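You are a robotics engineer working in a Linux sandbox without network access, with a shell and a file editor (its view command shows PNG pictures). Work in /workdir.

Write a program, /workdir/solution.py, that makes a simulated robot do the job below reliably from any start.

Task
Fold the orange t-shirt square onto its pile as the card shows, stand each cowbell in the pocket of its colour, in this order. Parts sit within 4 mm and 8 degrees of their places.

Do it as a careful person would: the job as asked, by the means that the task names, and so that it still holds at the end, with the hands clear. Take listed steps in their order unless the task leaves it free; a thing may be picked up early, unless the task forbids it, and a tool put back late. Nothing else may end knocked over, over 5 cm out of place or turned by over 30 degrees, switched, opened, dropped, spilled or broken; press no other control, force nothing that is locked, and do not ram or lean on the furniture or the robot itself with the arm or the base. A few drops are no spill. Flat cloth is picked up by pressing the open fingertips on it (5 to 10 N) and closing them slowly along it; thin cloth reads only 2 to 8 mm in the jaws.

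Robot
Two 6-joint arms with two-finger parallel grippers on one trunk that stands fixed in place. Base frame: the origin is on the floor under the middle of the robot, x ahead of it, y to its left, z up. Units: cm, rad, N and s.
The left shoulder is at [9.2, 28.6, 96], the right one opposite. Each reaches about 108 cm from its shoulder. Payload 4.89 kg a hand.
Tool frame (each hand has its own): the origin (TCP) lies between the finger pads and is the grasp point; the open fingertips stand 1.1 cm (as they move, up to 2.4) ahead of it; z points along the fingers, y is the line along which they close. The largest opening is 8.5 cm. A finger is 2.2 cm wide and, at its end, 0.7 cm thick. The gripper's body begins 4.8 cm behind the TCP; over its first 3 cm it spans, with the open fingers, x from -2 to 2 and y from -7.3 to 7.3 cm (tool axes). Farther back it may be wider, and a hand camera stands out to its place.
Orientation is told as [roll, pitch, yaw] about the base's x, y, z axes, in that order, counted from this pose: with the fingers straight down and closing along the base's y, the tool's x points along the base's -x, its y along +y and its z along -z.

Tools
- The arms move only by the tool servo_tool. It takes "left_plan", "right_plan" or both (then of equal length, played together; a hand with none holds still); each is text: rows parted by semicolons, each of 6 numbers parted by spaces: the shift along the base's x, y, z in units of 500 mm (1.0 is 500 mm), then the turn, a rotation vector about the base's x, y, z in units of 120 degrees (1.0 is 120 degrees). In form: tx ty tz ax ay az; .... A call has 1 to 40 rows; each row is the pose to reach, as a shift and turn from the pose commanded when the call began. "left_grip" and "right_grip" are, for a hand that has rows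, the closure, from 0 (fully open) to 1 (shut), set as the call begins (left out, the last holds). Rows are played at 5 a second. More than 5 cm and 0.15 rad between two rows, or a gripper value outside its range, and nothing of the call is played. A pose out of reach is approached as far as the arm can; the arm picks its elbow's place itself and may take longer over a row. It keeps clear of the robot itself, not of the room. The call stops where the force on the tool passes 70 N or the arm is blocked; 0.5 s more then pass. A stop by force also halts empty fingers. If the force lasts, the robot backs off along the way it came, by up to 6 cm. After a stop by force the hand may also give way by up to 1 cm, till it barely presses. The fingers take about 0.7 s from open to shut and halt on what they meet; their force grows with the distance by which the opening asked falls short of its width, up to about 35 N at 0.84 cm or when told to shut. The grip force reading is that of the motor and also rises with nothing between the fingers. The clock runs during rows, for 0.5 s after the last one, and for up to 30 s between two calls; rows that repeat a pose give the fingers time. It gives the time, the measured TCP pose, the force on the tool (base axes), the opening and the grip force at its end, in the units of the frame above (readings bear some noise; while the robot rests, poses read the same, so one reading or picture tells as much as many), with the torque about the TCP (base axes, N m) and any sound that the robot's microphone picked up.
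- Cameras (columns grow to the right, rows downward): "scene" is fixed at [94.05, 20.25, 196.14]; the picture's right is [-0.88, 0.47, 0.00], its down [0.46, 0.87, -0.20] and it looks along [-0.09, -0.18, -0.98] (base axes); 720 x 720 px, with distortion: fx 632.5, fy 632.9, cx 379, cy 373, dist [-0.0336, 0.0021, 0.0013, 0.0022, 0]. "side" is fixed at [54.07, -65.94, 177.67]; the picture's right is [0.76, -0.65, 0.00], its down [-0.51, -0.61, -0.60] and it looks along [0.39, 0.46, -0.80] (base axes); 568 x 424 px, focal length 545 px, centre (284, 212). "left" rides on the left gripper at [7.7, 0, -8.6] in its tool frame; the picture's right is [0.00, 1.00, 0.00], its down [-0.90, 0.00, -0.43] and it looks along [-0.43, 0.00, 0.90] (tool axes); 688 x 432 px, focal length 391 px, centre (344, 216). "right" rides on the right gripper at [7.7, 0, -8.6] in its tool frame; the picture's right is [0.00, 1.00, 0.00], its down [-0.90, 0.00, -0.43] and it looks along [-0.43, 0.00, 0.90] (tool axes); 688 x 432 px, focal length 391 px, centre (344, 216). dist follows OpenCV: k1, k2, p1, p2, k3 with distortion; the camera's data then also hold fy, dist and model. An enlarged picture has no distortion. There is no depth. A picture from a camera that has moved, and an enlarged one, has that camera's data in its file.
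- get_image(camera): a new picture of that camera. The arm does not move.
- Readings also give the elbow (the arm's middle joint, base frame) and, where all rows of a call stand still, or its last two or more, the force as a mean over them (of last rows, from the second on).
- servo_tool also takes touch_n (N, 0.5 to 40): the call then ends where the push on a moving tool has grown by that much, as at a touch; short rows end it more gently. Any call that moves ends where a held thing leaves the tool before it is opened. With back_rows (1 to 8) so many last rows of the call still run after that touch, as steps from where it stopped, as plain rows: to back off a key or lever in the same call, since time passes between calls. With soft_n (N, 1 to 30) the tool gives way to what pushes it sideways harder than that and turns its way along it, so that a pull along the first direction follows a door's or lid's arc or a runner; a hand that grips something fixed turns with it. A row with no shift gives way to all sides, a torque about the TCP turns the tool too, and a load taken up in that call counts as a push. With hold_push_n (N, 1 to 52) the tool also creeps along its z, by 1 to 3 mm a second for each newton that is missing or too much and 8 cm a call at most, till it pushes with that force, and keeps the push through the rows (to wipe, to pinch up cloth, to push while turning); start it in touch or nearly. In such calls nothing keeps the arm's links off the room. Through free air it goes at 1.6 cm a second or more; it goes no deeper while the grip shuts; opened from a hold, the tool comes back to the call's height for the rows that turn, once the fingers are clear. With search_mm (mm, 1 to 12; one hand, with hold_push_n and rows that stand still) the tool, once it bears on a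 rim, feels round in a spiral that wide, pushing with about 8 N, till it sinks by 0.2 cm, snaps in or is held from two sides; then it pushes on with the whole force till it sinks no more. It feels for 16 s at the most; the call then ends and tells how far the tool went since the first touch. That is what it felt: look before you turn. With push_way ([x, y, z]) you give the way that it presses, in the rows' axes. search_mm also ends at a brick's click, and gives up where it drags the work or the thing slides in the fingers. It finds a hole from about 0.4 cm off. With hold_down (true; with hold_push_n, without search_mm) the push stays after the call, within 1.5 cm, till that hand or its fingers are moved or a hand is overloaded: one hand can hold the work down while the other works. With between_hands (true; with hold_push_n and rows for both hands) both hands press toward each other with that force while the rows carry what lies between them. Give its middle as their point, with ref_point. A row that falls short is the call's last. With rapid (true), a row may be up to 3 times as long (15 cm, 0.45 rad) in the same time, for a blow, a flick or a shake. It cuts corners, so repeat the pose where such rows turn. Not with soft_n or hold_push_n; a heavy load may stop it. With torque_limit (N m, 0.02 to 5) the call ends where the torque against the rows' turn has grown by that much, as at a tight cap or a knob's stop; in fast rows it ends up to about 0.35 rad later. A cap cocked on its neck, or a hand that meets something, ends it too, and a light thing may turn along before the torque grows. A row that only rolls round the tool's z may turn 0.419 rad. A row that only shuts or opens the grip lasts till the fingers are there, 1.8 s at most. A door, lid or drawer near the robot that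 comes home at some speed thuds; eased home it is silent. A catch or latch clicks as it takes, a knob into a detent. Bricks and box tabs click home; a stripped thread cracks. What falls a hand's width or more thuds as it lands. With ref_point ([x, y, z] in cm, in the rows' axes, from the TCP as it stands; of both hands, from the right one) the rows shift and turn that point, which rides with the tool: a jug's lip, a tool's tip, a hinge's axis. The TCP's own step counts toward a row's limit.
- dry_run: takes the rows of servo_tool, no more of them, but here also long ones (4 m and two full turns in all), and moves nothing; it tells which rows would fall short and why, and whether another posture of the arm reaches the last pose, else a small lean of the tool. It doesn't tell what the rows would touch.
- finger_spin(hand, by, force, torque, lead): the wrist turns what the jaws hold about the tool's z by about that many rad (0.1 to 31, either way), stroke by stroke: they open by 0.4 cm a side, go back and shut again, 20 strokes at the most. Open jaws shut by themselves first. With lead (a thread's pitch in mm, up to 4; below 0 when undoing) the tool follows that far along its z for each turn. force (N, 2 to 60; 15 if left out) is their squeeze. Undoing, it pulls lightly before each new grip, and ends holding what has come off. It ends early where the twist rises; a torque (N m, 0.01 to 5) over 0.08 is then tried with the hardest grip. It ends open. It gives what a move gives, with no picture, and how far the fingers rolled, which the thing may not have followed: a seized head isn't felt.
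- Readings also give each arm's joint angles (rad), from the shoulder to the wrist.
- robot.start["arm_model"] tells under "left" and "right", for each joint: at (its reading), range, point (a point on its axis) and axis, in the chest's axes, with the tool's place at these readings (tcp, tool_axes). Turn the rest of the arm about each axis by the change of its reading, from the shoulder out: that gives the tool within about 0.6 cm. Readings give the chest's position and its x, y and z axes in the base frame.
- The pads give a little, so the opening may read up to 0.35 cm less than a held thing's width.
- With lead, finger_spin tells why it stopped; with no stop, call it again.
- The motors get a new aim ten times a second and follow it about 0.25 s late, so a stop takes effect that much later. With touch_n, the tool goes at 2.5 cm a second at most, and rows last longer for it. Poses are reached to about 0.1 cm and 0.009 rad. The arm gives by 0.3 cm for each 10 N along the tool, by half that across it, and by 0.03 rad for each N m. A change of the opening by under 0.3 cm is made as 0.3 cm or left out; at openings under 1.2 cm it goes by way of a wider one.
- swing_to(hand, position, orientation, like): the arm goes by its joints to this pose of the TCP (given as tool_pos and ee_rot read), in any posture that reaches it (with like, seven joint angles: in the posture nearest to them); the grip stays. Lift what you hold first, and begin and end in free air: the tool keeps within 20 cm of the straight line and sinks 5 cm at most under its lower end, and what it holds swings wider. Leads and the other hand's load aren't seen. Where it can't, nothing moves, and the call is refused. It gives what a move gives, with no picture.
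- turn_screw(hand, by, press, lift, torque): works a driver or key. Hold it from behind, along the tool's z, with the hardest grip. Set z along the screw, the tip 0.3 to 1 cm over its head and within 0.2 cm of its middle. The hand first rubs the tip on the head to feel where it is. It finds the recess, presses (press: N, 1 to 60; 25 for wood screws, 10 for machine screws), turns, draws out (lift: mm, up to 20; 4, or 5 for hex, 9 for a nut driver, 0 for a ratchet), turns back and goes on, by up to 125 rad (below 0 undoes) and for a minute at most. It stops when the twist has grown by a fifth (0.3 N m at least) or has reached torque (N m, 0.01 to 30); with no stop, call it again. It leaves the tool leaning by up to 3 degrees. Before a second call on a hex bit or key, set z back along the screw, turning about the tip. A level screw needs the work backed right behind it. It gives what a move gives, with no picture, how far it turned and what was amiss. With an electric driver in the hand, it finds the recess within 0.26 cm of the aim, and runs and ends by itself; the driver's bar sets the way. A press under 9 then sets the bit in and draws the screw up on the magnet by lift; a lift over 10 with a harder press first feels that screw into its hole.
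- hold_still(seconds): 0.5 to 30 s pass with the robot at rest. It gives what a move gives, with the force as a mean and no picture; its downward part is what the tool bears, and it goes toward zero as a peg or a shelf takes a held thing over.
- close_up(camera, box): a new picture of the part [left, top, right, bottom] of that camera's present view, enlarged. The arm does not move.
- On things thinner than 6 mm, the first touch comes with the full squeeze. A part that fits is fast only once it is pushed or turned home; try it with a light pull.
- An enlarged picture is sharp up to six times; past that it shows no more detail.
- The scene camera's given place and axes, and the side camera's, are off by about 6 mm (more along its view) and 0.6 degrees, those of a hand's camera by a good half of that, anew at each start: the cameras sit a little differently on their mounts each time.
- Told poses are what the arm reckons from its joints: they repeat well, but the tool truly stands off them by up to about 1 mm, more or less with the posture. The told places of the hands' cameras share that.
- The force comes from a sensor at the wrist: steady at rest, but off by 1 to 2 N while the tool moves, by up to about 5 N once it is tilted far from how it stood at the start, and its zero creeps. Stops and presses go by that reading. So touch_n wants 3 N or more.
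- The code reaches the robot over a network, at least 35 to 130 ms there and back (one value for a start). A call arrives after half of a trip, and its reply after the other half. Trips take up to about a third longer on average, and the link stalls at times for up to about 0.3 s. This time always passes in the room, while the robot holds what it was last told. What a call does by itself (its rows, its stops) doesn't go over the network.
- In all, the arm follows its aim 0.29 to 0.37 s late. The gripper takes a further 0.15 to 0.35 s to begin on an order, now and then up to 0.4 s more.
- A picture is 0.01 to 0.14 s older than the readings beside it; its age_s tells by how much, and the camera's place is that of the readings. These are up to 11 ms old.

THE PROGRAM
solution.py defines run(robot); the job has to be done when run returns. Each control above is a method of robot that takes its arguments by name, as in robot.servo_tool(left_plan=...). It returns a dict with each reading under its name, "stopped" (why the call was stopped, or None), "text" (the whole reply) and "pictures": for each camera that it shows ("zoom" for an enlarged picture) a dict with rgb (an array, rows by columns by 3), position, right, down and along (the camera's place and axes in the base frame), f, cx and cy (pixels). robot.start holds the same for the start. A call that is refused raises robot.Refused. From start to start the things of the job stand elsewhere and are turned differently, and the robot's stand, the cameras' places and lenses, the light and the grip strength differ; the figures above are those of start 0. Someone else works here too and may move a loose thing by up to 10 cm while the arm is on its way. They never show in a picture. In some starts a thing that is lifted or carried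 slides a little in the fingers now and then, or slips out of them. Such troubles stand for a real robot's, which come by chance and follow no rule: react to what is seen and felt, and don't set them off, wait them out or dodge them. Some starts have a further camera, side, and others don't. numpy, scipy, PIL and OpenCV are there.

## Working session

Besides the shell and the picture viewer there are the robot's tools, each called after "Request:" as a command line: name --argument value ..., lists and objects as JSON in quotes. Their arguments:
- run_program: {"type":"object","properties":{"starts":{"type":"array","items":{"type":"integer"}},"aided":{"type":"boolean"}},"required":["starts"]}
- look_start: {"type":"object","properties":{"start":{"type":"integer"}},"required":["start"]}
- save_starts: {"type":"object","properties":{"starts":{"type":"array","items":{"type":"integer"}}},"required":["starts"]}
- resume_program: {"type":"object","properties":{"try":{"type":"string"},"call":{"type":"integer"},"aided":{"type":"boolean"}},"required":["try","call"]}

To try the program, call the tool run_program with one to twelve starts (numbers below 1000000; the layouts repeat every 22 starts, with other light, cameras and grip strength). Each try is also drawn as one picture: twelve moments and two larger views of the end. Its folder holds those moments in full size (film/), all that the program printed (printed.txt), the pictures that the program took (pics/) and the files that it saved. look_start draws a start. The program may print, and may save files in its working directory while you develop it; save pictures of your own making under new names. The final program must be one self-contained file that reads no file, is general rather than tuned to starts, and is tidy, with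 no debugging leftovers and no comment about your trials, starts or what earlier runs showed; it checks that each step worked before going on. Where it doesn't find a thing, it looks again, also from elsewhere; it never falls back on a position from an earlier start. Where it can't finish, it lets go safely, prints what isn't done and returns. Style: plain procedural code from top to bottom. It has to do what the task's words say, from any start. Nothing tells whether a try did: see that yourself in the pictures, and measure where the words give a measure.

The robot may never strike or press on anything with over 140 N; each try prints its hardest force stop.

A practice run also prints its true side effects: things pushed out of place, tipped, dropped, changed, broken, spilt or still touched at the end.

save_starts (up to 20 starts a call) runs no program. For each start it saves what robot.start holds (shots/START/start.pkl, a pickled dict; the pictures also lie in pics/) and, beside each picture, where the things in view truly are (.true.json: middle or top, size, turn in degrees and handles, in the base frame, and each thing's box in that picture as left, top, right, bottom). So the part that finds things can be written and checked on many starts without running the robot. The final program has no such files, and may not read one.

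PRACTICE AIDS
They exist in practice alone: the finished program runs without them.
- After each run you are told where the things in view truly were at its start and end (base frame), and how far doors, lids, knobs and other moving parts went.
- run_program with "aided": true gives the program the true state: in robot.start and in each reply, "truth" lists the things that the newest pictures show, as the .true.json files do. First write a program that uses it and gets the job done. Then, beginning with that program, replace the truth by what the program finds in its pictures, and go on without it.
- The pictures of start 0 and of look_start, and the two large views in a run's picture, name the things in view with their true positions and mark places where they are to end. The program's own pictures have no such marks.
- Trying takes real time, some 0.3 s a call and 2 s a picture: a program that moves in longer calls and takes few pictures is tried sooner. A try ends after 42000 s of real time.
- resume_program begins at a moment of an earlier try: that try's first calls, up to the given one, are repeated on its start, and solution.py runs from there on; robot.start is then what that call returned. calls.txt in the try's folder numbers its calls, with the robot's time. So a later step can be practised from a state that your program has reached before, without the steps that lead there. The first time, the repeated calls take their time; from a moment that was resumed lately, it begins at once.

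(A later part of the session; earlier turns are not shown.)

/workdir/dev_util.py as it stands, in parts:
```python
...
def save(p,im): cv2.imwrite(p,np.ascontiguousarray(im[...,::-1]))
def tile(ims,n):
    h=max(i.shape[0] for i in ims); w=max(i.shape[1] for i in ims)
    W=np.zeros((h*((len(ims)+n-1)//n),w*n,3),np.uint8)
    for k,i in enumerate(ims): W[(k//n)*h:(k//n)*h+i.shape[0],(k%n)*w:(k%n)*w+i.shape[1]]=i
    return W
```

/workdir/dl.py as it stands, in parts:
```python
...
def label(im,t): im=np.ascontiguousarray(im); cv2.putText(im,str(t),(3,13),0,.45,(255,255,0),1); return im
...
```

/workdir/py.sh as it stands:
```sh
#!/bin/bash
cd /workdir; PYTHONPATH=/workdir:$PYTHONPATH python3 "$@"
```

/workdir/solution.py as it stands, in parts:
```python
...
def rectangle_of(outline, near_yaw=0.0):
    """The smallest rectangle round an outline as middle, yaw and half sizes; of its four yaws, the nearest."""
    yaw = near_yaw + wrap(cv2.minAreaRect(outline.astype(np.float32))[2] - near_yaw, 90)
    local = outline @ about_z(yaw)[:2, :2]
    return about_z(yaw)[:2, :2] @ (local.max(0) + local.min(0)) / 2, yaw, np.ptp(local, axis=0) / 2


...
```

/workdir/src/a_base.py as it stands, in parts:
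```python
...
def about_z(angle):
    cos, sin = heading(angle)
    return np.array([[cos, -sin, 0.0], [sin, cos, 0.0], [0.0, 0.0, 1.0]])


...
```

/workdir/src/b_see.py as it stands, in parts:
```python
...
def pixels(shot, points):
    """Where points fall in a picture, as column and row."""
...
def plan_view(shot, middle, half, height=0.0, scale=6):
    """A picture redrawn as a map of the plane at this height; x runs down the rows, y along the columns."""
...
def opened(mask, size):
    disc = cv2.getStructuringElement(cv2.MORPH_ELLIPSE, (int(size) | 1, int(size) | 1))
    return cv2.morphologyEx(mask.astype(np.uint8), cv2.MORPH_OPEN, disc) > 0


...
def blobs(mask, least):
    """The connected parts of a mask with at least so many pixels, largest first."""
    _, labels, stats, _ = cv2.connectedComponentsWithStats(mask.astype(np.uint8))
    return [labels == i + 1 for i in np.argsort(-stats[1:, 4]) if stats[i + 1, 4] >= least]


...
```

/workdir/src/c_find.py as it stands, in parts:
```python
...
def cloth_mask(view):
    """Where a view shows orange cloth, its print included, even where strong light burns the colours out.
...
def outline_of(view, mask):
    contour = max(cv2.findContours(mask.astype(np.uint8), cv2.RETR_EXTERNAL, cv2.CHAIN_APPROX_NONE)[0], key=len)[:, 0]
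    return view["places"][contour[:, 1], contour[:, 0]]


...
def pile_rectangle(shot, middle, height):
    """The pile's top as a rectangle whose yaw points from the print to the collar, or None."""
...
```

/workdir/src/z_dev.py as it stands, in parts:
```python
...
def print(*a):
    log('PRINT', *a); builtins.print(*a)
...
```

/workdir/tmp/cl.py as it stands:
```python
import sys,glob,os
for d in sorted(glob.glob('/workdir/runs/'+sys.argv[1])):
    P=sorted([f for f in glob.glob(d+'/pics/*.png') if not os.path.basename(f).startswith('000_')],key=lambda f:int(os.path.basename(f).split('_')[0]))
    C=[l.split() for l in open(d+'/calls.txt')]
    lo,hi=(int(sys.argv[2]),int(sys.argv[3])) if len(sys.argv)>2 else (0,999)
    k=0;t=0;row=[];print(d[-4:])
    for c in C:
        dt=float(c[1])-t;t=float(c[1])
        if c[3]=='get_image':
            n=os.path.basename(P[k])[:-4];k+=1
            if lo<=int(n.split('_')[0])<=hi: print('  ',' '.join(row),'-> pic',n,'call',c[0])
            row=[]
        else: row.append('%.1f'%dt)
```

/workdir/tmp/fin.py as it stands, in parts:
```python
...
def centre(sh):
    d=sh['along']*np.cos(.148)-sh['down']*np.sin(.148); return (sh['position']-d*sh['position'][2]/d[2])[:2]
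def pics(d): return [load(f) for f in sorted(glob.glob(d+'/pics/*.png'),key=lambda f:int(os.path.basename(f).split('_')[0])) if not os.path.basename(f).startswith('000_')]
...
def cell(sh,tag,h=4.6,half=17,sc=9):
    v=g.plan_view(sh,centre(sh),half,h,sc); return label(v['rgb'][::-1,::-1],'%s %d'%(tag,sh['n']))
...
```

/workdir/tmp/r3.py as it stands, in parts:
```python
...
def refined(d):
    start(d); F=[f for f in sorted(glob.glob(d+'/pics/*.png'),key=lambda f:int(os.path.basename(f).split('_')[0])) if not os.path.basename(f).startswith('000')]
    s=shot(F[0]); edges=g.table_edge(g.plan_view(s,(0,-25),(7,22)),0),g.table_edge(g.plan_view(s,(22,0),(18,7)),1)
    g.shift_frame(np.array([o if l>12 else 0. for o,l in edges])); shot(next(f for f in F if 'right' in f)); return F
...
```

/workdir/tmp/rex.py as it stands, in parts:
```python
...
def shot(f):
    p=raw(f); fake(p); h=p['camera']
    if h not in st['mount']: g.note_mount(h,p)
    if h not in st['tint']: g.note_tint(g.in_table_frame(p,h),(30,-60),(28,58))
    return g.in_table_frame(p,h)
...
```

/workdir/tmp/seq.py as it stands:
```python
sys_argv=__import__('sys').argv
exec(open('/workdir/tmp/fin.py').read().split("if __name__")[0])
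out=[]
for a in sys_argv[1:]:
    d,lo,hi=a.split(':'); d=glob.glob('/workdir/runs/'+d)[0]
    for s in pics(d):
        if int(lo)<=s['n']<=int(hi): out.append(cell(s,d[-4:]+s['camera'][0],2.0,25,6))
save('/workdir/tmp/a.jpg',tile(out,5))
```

View /workdir/tmp/b1.jpg

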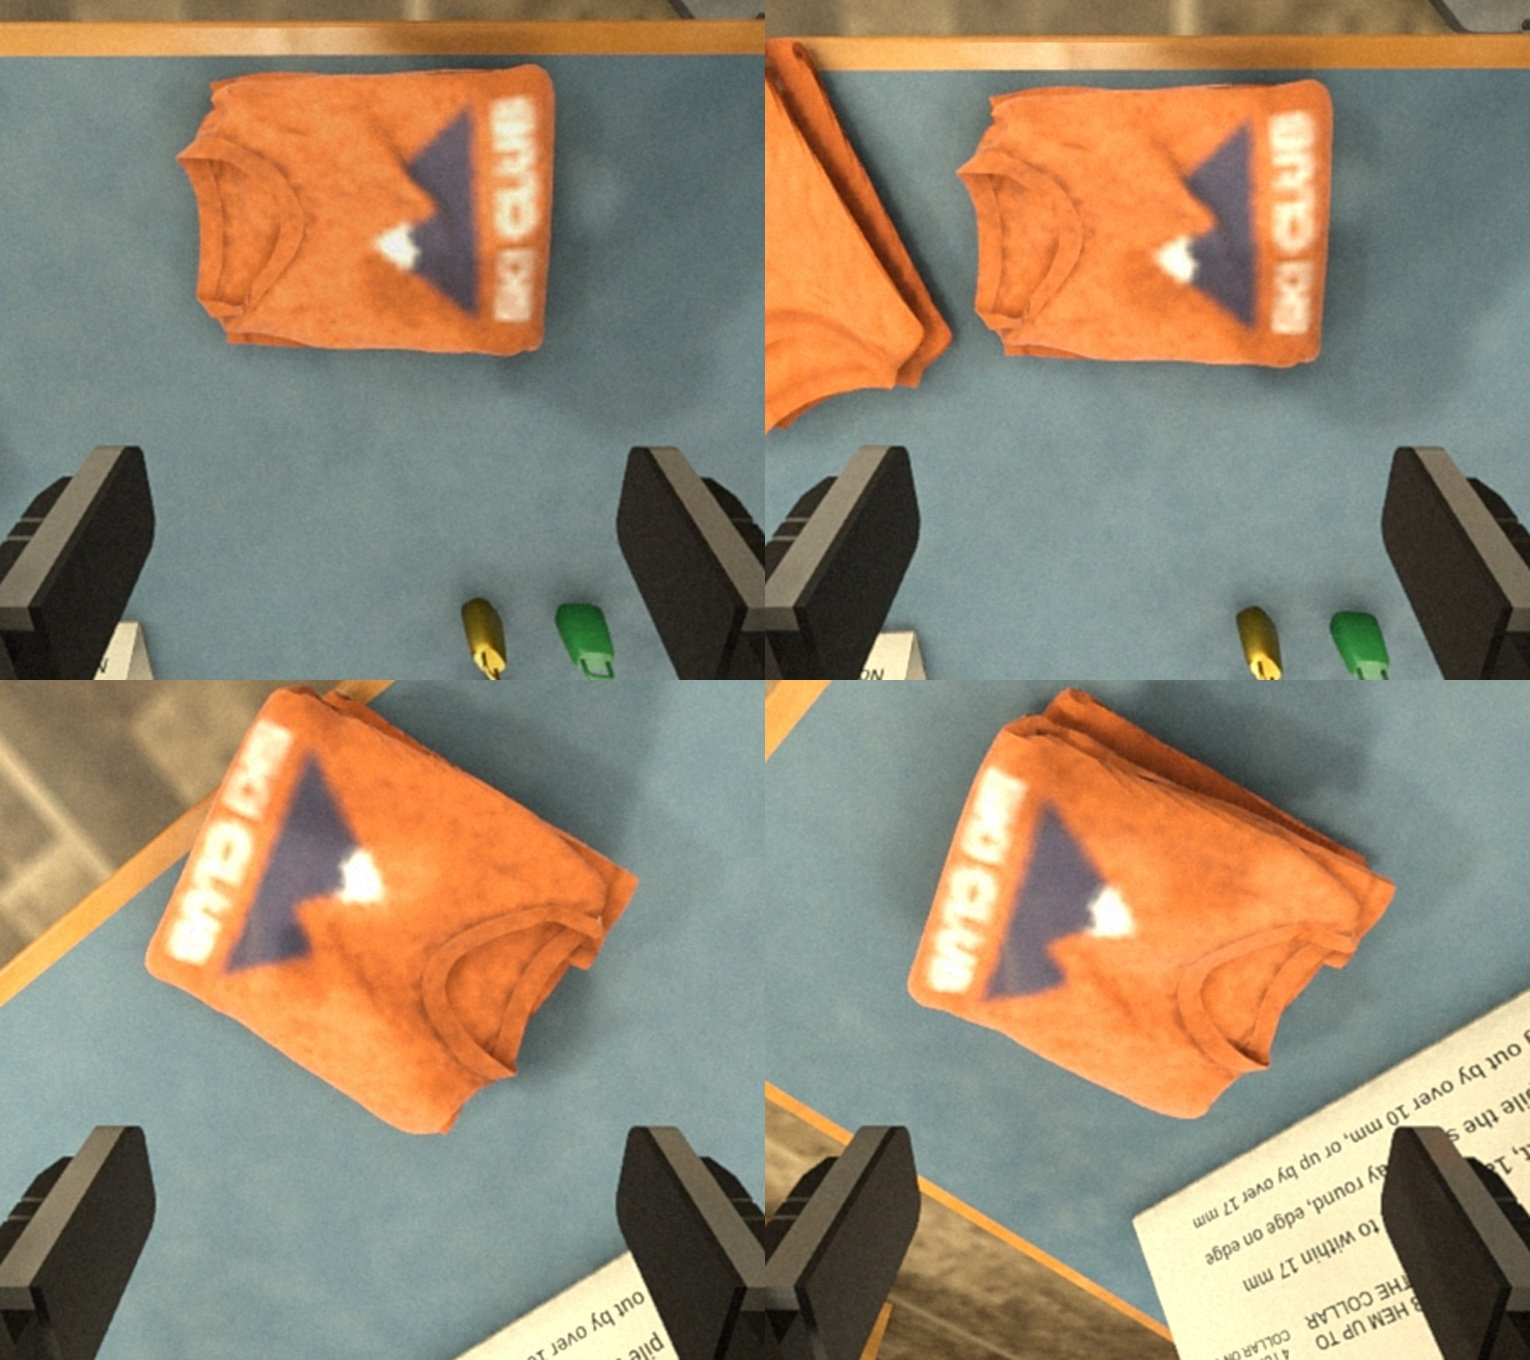

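```bash
cd /workdir && cat tmp/rex.py | head -40; sed -n 254,277p src/c_find.py; cat > tmp/ms.py <<'E'
exec(open('/workdir/tmp/r3.py').read().split("\nif __name__")[0])
P={'1870':(114,127),'1871':(151,164),'1872':(112,125),'1877':(113,126),'1878':(118,131),'1880':(153,166),'1881':(113,126),'1882':(99,113),'1883':(186,199),'1885':(98,111),'1886':(189,201)}
out=[]
for k,(a,b) in P.items():
    d=glob.glob('/workdir/runs/031*'+k)[0]; refined(d)
    s=shot(glob.glob(d+'/pics/%03d_*.png'%a)[0]); pile=g.pile_rectangle(s,centre(s),g.PILE_HEIGHT)
    s=shot(glob.glob(d+'/pics/%03d_*.png'%b)[0])
    if pile is None: print(k,'no pile'); continue
    mid,yaw,half=pile
    H=5.2
    v=g.plan_view(s,mid,30,H,5); o=g.outline_of(v,g.blobs(g.opened(g.cloth_mask(v),3),5000)[0])
    R=g.about_z(yaw)[:2,:2]; q=(o-mid)@R
    print(k,'pile %.1f x %.1f'%tuple(2*half),'stack %.1f x %.1f'%tuple(np.ptp(q,axis=0)),'out: collar %.1f fold %.1f sides %.1f %.1f'%(q[:,0].max()-half[0],-q[:,0].min()-half[0],q[:,1].max()-half[1],-q[:,1].min()-half[1]))
    sc=12; u=np.arange(-15,15,1/sc); X,Y=np.meshgrid(-u,-u,indexing='ij'); W=np.stack([X,Y],-1)@R.T+mid
    px=g.pixels(s,np.concatenate([W,np.full(X.shape+(1,),H)],-1)); px=np.asarray(px,np.float32)
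    im=cv2.remap(s['rgb'],px[...,0],px[...,1],cv2.INTER_CUBIC).copy()
    for m,c in ((0,(0,255,0)),(1.5,(0,0,255))):
        cv2.rectangle(im,tuple(int(t) for t in (15-half[::-1]-m)*sc),tuple(int(t) for t in (15+half[::-1]+m)*sc),c,1)
    out.append(label(im,k))
save('/workdir/tmp/a.jpg',tile(out,4))
E
./py.sh tmp/ms.py
```

```text
exec(open('/workdir/tmp/fin.py').read().split("if __name__")[0])
from scipy.spatial.transform import Rotation as Rot
def raw(f):
    d=load(f); d['position']=d['position']+(0,0,74); return d
A=np.radians(25.5)
C=np.array([[0,1,0],[-np.cos(A),0,-np.sin(A)],[-np.sin(A),0,np.cos(A)]]).T
def fake(p):
    R=np.stack([p['right'],p['down'],p['along']],1)@C.T; u,_,v=np.linalg.svd(R); R=u@v
    h=p['camera']; st['reply'][h+'_tool_pos']=p['position']-R@g.CAMERA_MOUNT; st['reply'][h+'_ee_rot']=Rot.from_matrix(R@g.FINGERS_DOWN).as_euler('xyz')
def start(d):
    st.clear(); st.update(tint={},mount={},reply={h+k:np.zeros(3) for h in g.HANDS for k in('_tool_pos','_ee_rot')},board=(np.array([300.,300.]),0.),pile=(np.array([300.,300.]),0.,np.ones(2)))
    g.find_table(raw(d+'/pics/000_scene.png'))
def shot(f):
    p=raw(f); fake(p); h=p['camera']
    if h not in st['mount']: g.note_mount(h,p)
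    if h not in st['tint']: g.note_tint(g.in_table_frame(p,h),(30,-60),(28,58))
    return g.in_table_frame(p,h)
if __name__=='__main__':
    d='/workdir/runs/028_start1863'; e='/workdir/runs/029_start1863'
    for names in ([d+'/pics/002_left.png',d+'/pics/005_right.png',d+'/pics/102_right.png',d+'/pics/104_left.png'],[d+'/pics/102_right.png',e+'/pics/105_left.png']):
        start(d); S=[shot(f) for f in names]
        o=g.shirt_outline(S[-1],np.array([11,-45.]),20,1.0); print(st['mount'],st['tint'],g.rectangle_of(o,90))
        st['packet']=g.rectangle_of(o,90); print(g.pile_rectangle(S[-2],np.array([10.6,-83.]),4.1))
def pile_rectangle(shot, middle, height):
    """The pile's top as a rectangle whose yaw points from the print to the collar, or None."""
    view = plan_view(shot, middle, 26, height - 0.8, 5)
    mask = cloth_mask(view)
    if "packet" in state:
        mask &= to_rectangle(view["behind"], *state["packet"]) > 0.3
    for hole in blobs(~mask, 1)[1:]:
        mask |= hole
    parts = [rectangle_of(outline_of(view, part)) for part in blobs(opened(mask, 9 * 5), 250 * 25)]
    if not parts:
        return None
    middle, yaw, half = min(parts, key=lambda part: np.linalg.norm(part[0] - middle))
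    inside = to_rectangle(view["places"], middle, yaw, half) < -1.5
    printed = view["places"][inside & (view["chroma"][..., 0] < 0.4)]
    away = middle - printed.mean(0) if len(printed) else heading(0)
    yaw, half = max(((yaw + turn, half[::-1] if turn % 180 else half) for turn in range(0, 360, 90)),
                    key=lambda way: away @ heading(way[0]) + way[1][0] - way[1][1])
    # A print that runs over the fold hides that end.
    hidden = max(0.0, FOLDED[0] / 2 - 0.3 - half[0])
    return middle - hidden * heading(yaw), wrap(yaw), half + (hidden, 0)


# ---------------------------------------------------------------- surveys

1870 pile 21.5 x 18.1 stack 22.6 x 19.5 out: collar 1.3 fold -0.2 sides 0.7 0.8
1871 pile 21.4 x 18.1 stack 21.8 x 19.2 out: collar -0.2 fold 0.6 sides 0.8 0.3
1872 pile 21.4 x 18.0 stack 22.3 x 19.2 out: collar 0.4 fold 0.5 sides 0.2 1.0
1877 pile 21.5 x 18.3 stack 22.3 x 20.0 out: collar 1.1 fold -0.3 sides 1.6 0.1
1878 pile 21.4 x 18.2 stack 22.2 x 18.3 out: collar 0.3 fold 0.5 sides -0.5 0.5
1880 pile 21.4 x 18.1 stack 22.2 x 17.3 out: collar -0.0 fold 0.8 sides -0.6 -0.3
1881 pile 21.4 x 18.0 stack 22.2 x 18.7 out: collar 0.3 fold 0.5 sides 0.7 -0.0
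1882 pile 21.4 x 18.1 stack 22.7 x 20.0 out: collar 0.8 fold 0.5 sides 1.6 0.3
1883 pile 21.4 x 18.9 stack 21.9 x 19.4 out: collar 0.3 fold 0.2 sides 0.1 0.4
1885 pile 21.4 x 18.0 stack 22.9 x 19.5 out: collar 1.3 fold 0.2 sides 0.6 0.8
1886 pile 21.5 x 18.2 stack 22.5 x 18.8 out: collar 0.7 fold 0.2 sides 0.0 0.6
```

View /workdir/tmp/a.jpg

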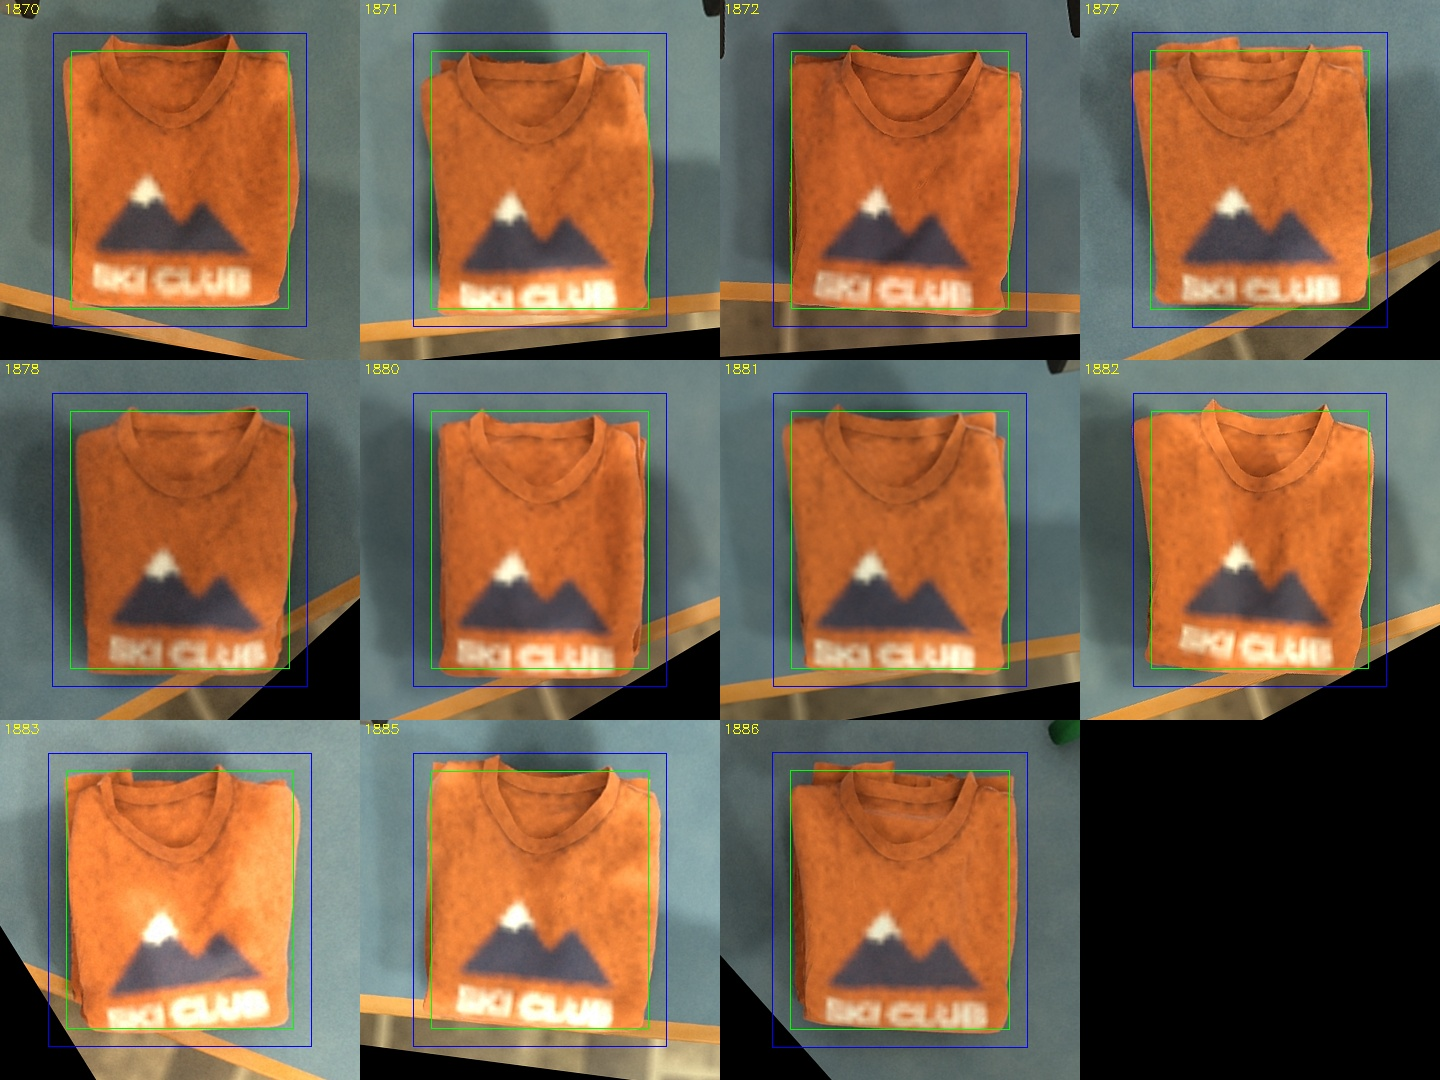

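```bash
cd /workdir && cat > tmp/ms2.py <<'E'
exec(open('/workdir/tmp/r3.py').read().split("\nif __name__")[0])
P={'1877':(113,(126,132,138,143,149,155)),'1882':(99,(113,119,125,130,136,142,148))}
for k,(a,bs) in P.items():
    d=glob.glob('/workdir/runs/031*'+k)[0]; refined(d)
    s=shot(glob.glob(d+'/pics/%03d_*.png'%a)[0]); mid,yaw,half=g.pile_rectangle(s,centre(s),g.PILE_HEIGHT)
    for b in bs:
        s=shot(glob.glob(d+'/pics/%03d_*.png'%b)[0])
        v=g.plan_view(s,centre(s),30,5.2,5); o=g.outline_of(v,g.blobs(g.opened(g.cloth_mask(v),3),5000)[0])
        q=(o-mid)@g.about_z(yaw)[:2,:2]; r=g.rectangle_of(o,yaw)
        print(k,b,'size %.1f x %.1f'%tuple(2*r[2]),'moved %.1f'%np.linalg.norm(r[0]-mid),'sides out %.1f %.1f'%(q[:,1].max()-half[1],-q[:,1].min()-half[1]))
E
./py.sh tmp/ms2.py
python3 - <<'E'
import numpy as np
D={1870:((76.3,27.3,11),[(78.3,16.7,-168),(77.4,22,11),(76.3,27.3,12),(75.2,32.6,11),(74.3,37.9,11)]),
1871:((69.1,17.4,0),[(69.3,6.5,-179),(69.1,12.1,-179),(69.1,17.5,1),(69,22.8,-179),(69,28.1,0)]),
1872:((75.8,10.3,5),[(76.7,-.5,5),(76.2,5,4),(75.8,10.4,-175),(75.2,15.6,6),(74.7,21.1,-177)]),
1877:((70,25.2,-2),[(69.6,14.4,-2),(69.8,19.8,-2),(69.9,25.1,-1),(70.1,30.5,178),(70.4,35.9,179)]),
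1878:((83.4,5.3,177),[(84.1,16.1,-3),(83.7,10.7,176),(83.4,5.3,-5),(83,0,177),(82.7,-5.3,177)]),
1880:((85.8,-6.6,-153),[(80.7,3,28),(83.3,-1.7,28),(85.8,-6.6,-152),(88.2,-11.4,-153),(90.8,-16.2,-153)]),
1881:((71.2,11.8,-74),[(60.8,8.8,106),(66,10.3,-73),(71.2,11.8,107),(76.4,13.3,106),(81.5,14.8,-74)]),
1882:((77.7,-4.4,12),[(79.9,-15.1,-169),(78.9,-9.7,12),(77.7,-4.3,-168),(76.6,.9,12),(75.6,6.3,-168)]),
1883:((49,16.8,139),[(56,24.9,-41),(52.5,21,139),(49,16.8,-41),(45.4,12.8,139),(42,8.6,-40)]),
1885:((67.1,19.9,0),[(67,9,0),(67.1,14.6,-180),(67,19.9,1),(67,25.2,0),(67,30.6,-179)]),
1886:((60,-31.5,-128),[(51.4,-24.9,52),(55.8,-28.1,52),(60,-31.4,52),(64.4,-34.8,52),(68.4,-38.2,-128)])}
for k,((x,y,a),B) in D.items():
    u=np.array([-np.sin(np.radians(a)),np.cos(np.radians(a))])
    print(k,'mm %.1f'%(10*max(np.linalg.norm(np.array(b[:2])-(x,y)-u*5.4*(i-2)) for i,b in enumerate(B))),'deg',max(abs((b[2]-a+90)%180-90) for b in B))
E
head -5 runs/031_start1887/calls.txt | cut -c1-200; grep -il "left the\|slip\|thud\|stopped" runs/031*/calls.txt; python3 tmp/cl.py '031*1887' 112 133; cmp solution.py old/solution_031.py && echo same; grep -n "open(\|truth\|imwrite\|pickle\|print(" solution.py | cut -c1-140
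```

```text
1877 126 size 22.6 x 19.4 moved 0.8 sides out 1.5 0.1
1877 132 size 22.6 x 19.3 moved 0.9 sides out 1.4 0.1
1877 138 size 22.6 x 19.2 moved 0.8 sides out 1.4 0.1
1877 143 size 22.6 x 19.2 moved 0.8 sides out 1.4 0.1
1877 149 size 22.7 x 19.1 moved 20.5 sides out -16.2 17.8
1877 155 size 22.7 x 19.1 moved 21.2 sides out -16.2 17.2
1882 113 size 22.5 x 20.0 moved 0.8 sides out 1.6 0.3
1882 119 size 22.6 x 19.9 moved 0.8 sides out 1.5 0.3
1882 125 size 22.4 x 19.9 moved 0.8 sides out 1.4 0.4
1882 130 size 22.5 x 19.9 moved 0.7 sides out 1.4 0.3
1882 136 size 22.5 x 19.9 moved 15.5 sides out -12.8 14.5
1882 142 size 21.6 x 20.0 moved 32.0 sides out -27.3 29.1
1882 148 size 22.5 x 19.9 moved 32.7 sides out -26.7 28.9
1870 mm 0.7 deg 1
1871 mm 2.2 deg 1
1872 mm 1.6 deg 2
1877 mm 1.4 deg 1
1878 mm 2.3 deg 2
1880 mm 2.0 deg 1
1881 mm 0.8 deg 1
1882 mm 2.0 deg 1
1883 mm 1.3 deg 1
1885 mm 1.4 deg 1
1886 mm 1.5 deg 0
1 3.3 s servo_tool
2 3.4 s get_image
3 10.7 s servo_tool
4 10.8 s get_image
5 16.2 s servo_tool
1887
   3.2 -> pic 112_left call 85
   7.2 -> pic 114_right call 87
   6.5 1.8 2.8 2.5 1.5 5.2 -> pic 123_right call 94
   6.7 1.7 2.6 8.5 1.9 1.5 5.3 -> pic 132_left call 102
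same
1749:        print("Not done: the pile is not back in its place.")
1888:        print("Not done well: the shirt stands out over its pile by %.1f cm." % out)
1966:        print("Stopped, because %s. Not done: %s." % (trouble, "; ".join(name for name, _ in steps)))
1973:        print("The arms are not back at rest, because %s." % trouble)
```

```bash
cd /workdir && for a in 1870:133 1871:170 1872:131 1877:155 1878:166 1880:177 1881:132 1882:148 1883:204 1885:117 1886:212; do k=${a%:*}; n=${a#*:}; echo $k $(ls runs/031_start$k/pics/*.png | sed 's/.*\///; s/_.*//' | awk -v n=$n '$1+0>n' | wc -l) pics after the stack; done; ./py.sh tmp/seq.py '031*1880:178:420' && python3 -c "
import cv2; im=cv2.imread('/workdir/tmp/a.jpg'); print(im.shape); cv2.imwrite('/workdir/tmp/a.jpg',cv2.resize(im,None,fx=.75,fy=.75))"
```

```text
1870 18 pics after the stack
1871 23 pics after the stack
1872 18 pics after the stack
1877 18 pics after the stack
1878 22 pics after the stack
1880 35 pics after the stack
1881 18 pics after the stack
1882 20 pics after the stack
1883 30 pics after the stack
1885 18 pics after the stack
1886 24 pics after the stack
(2107, 1505, 3)
```

View /workdir/tmp/a.jpg

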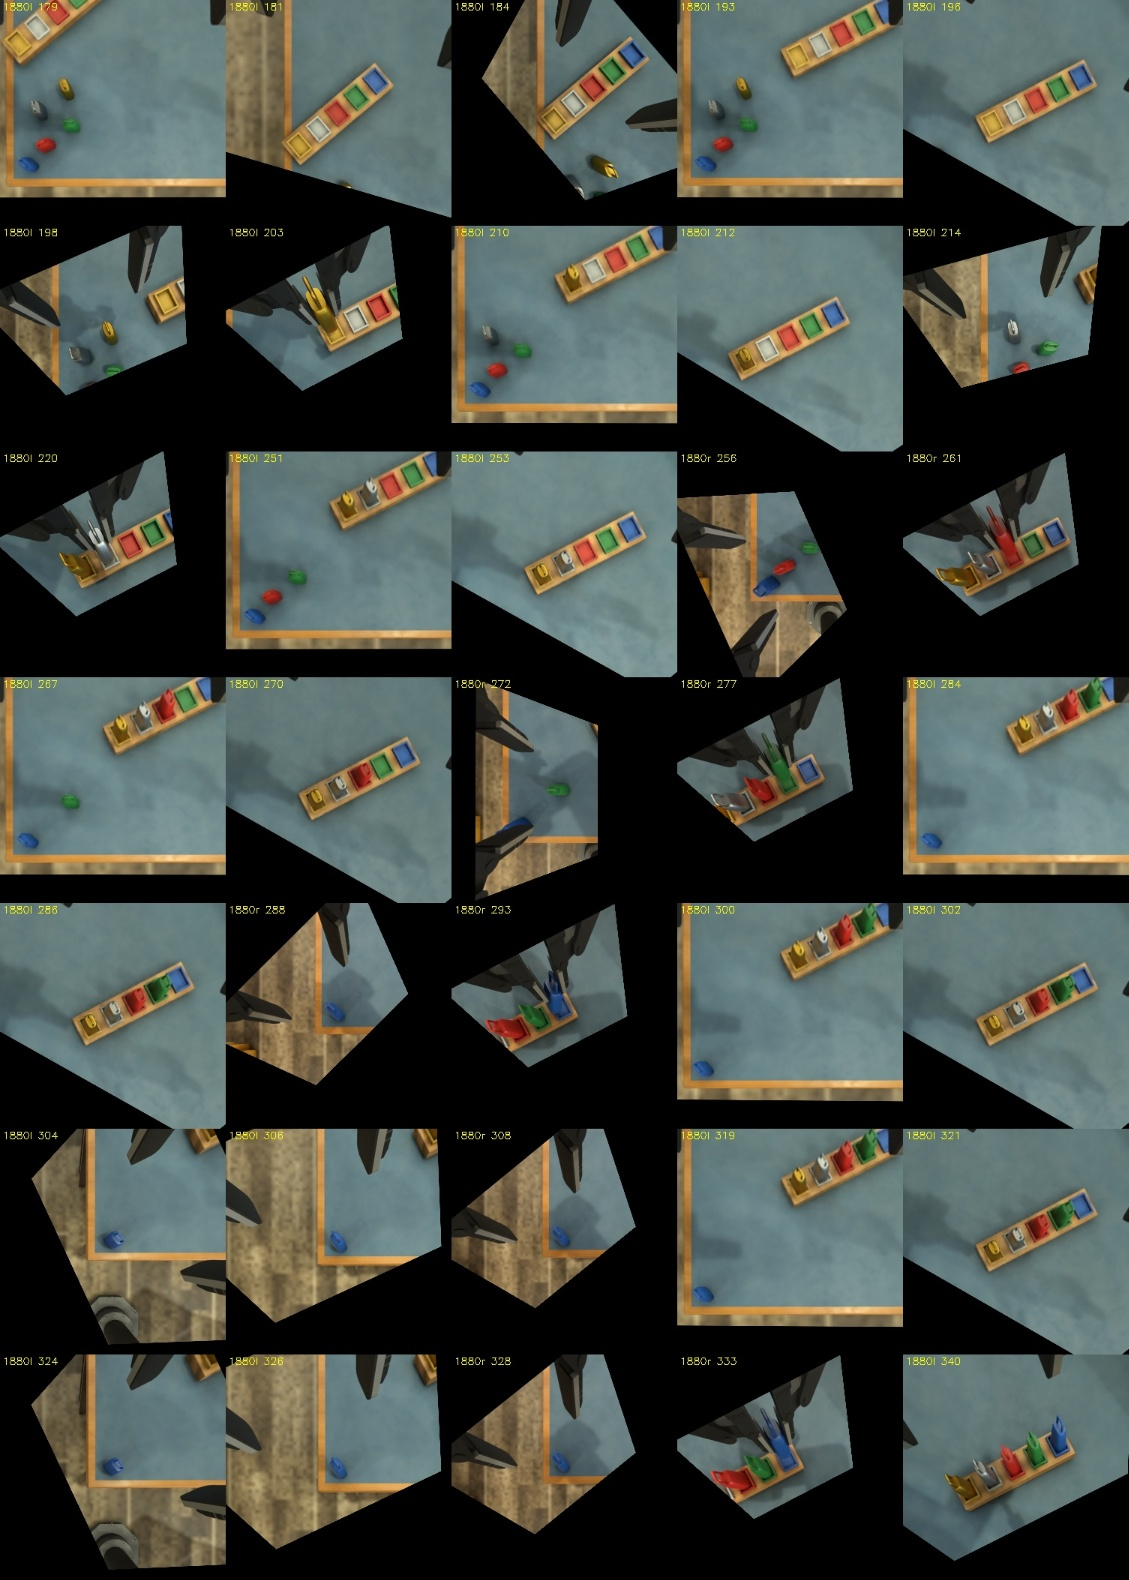

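```bash
cd /workdir && cat > tmp/s2.py <<'E'
exec(open('/workdir/tmp/fin.py').read().split("if __name__")[0])
out=[]
for k,lo in (('1883',204),('1871',170),('1878',166),('1886',212),('1882',148)):
    for s in pics(glob.glob('/workdir/runs/031*'+k)[0]):
        if s['n']>lo and s['position'][2]>33: out.append(cell(s,k+s['camera'][0],2.0,25,4))
print(len(out)); save('/workdir/tmp/a.jpg',tile(out,9))
E
./py.sh tmp/s2.py
```

```text
57
```

View /workdir/tmp/a.jpg

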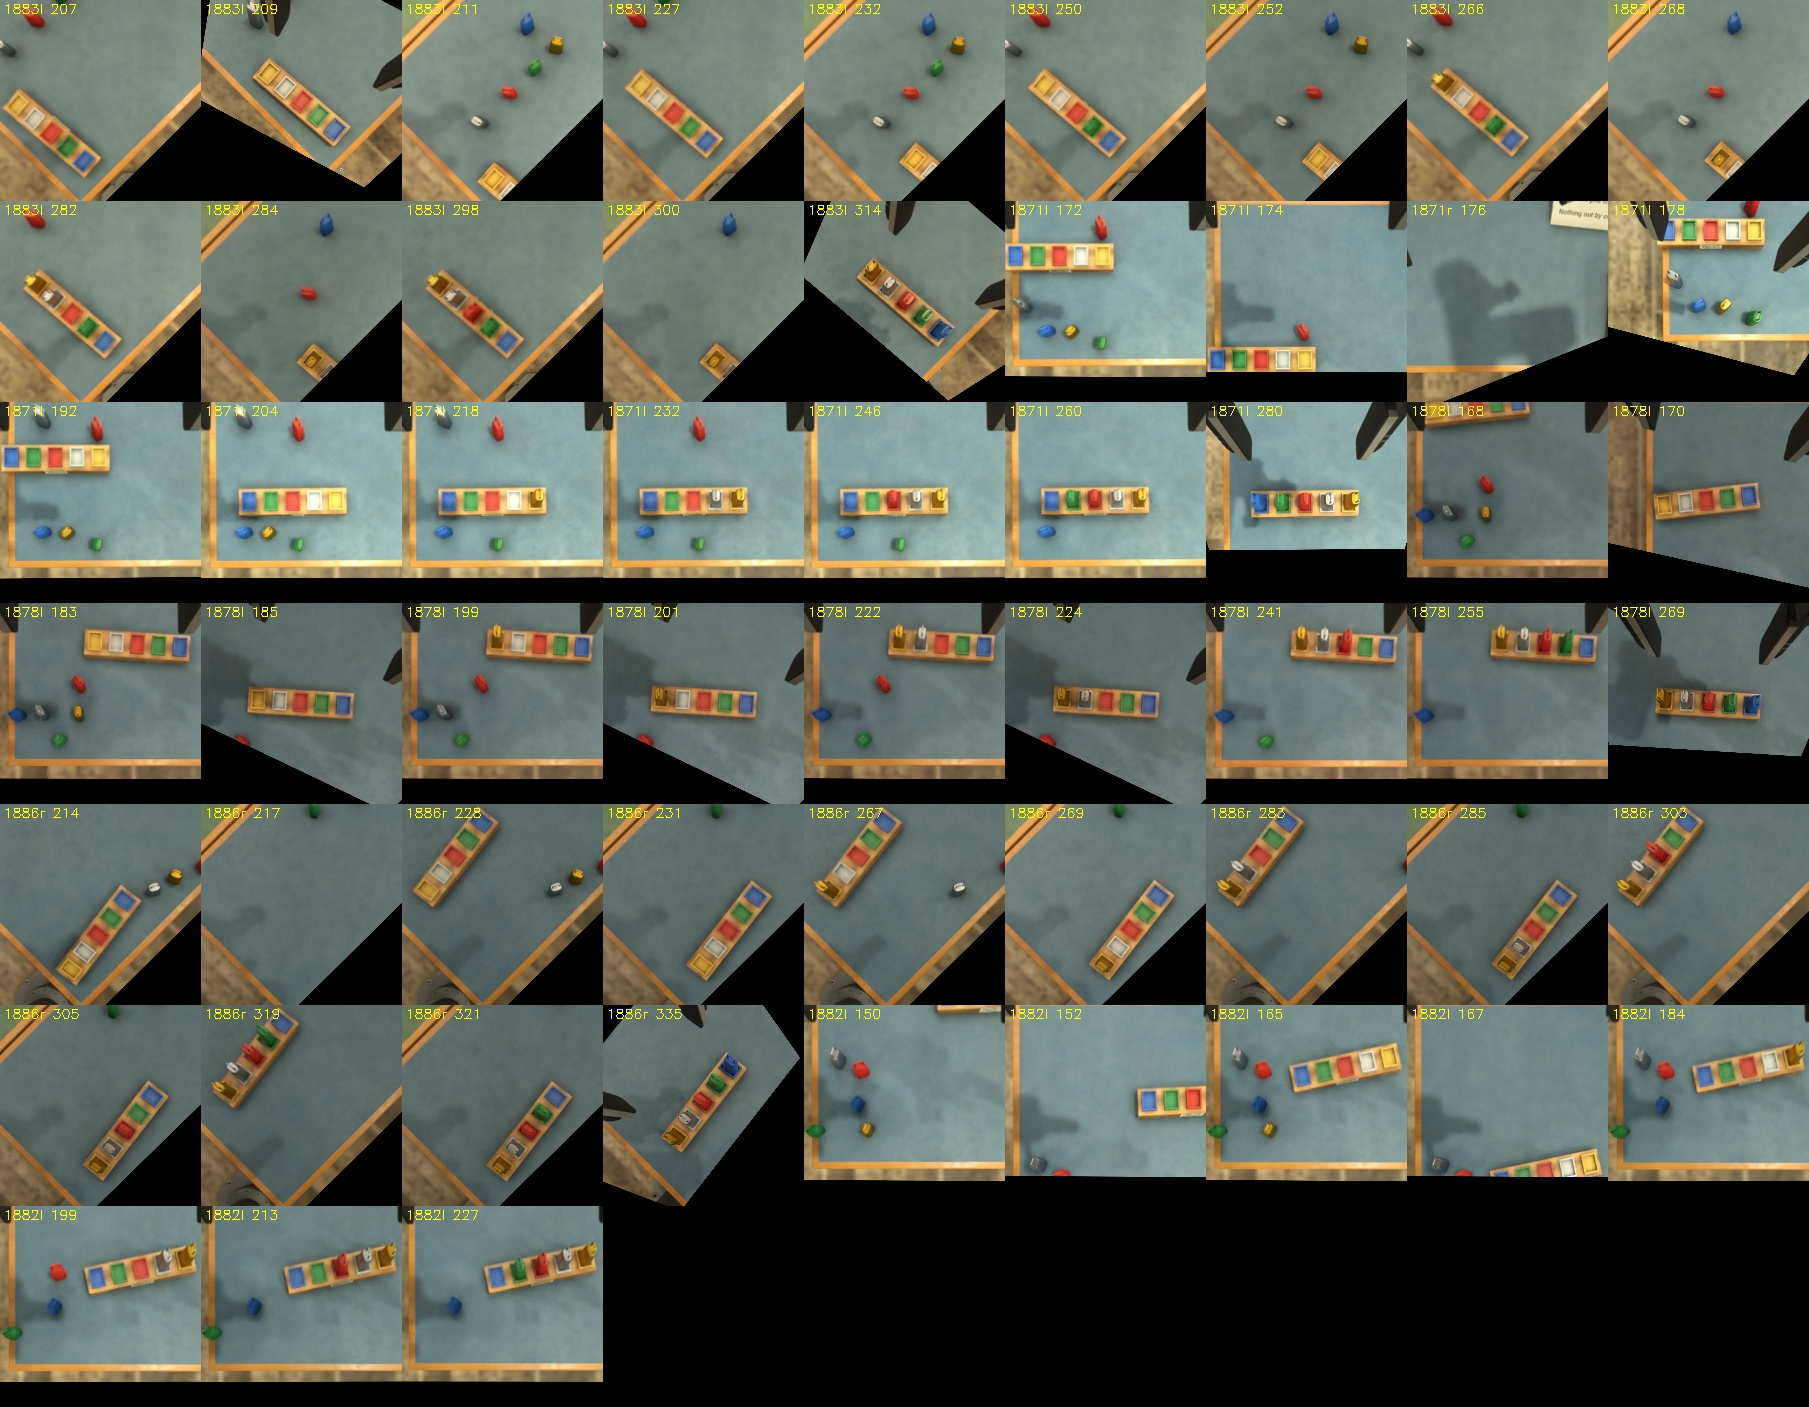

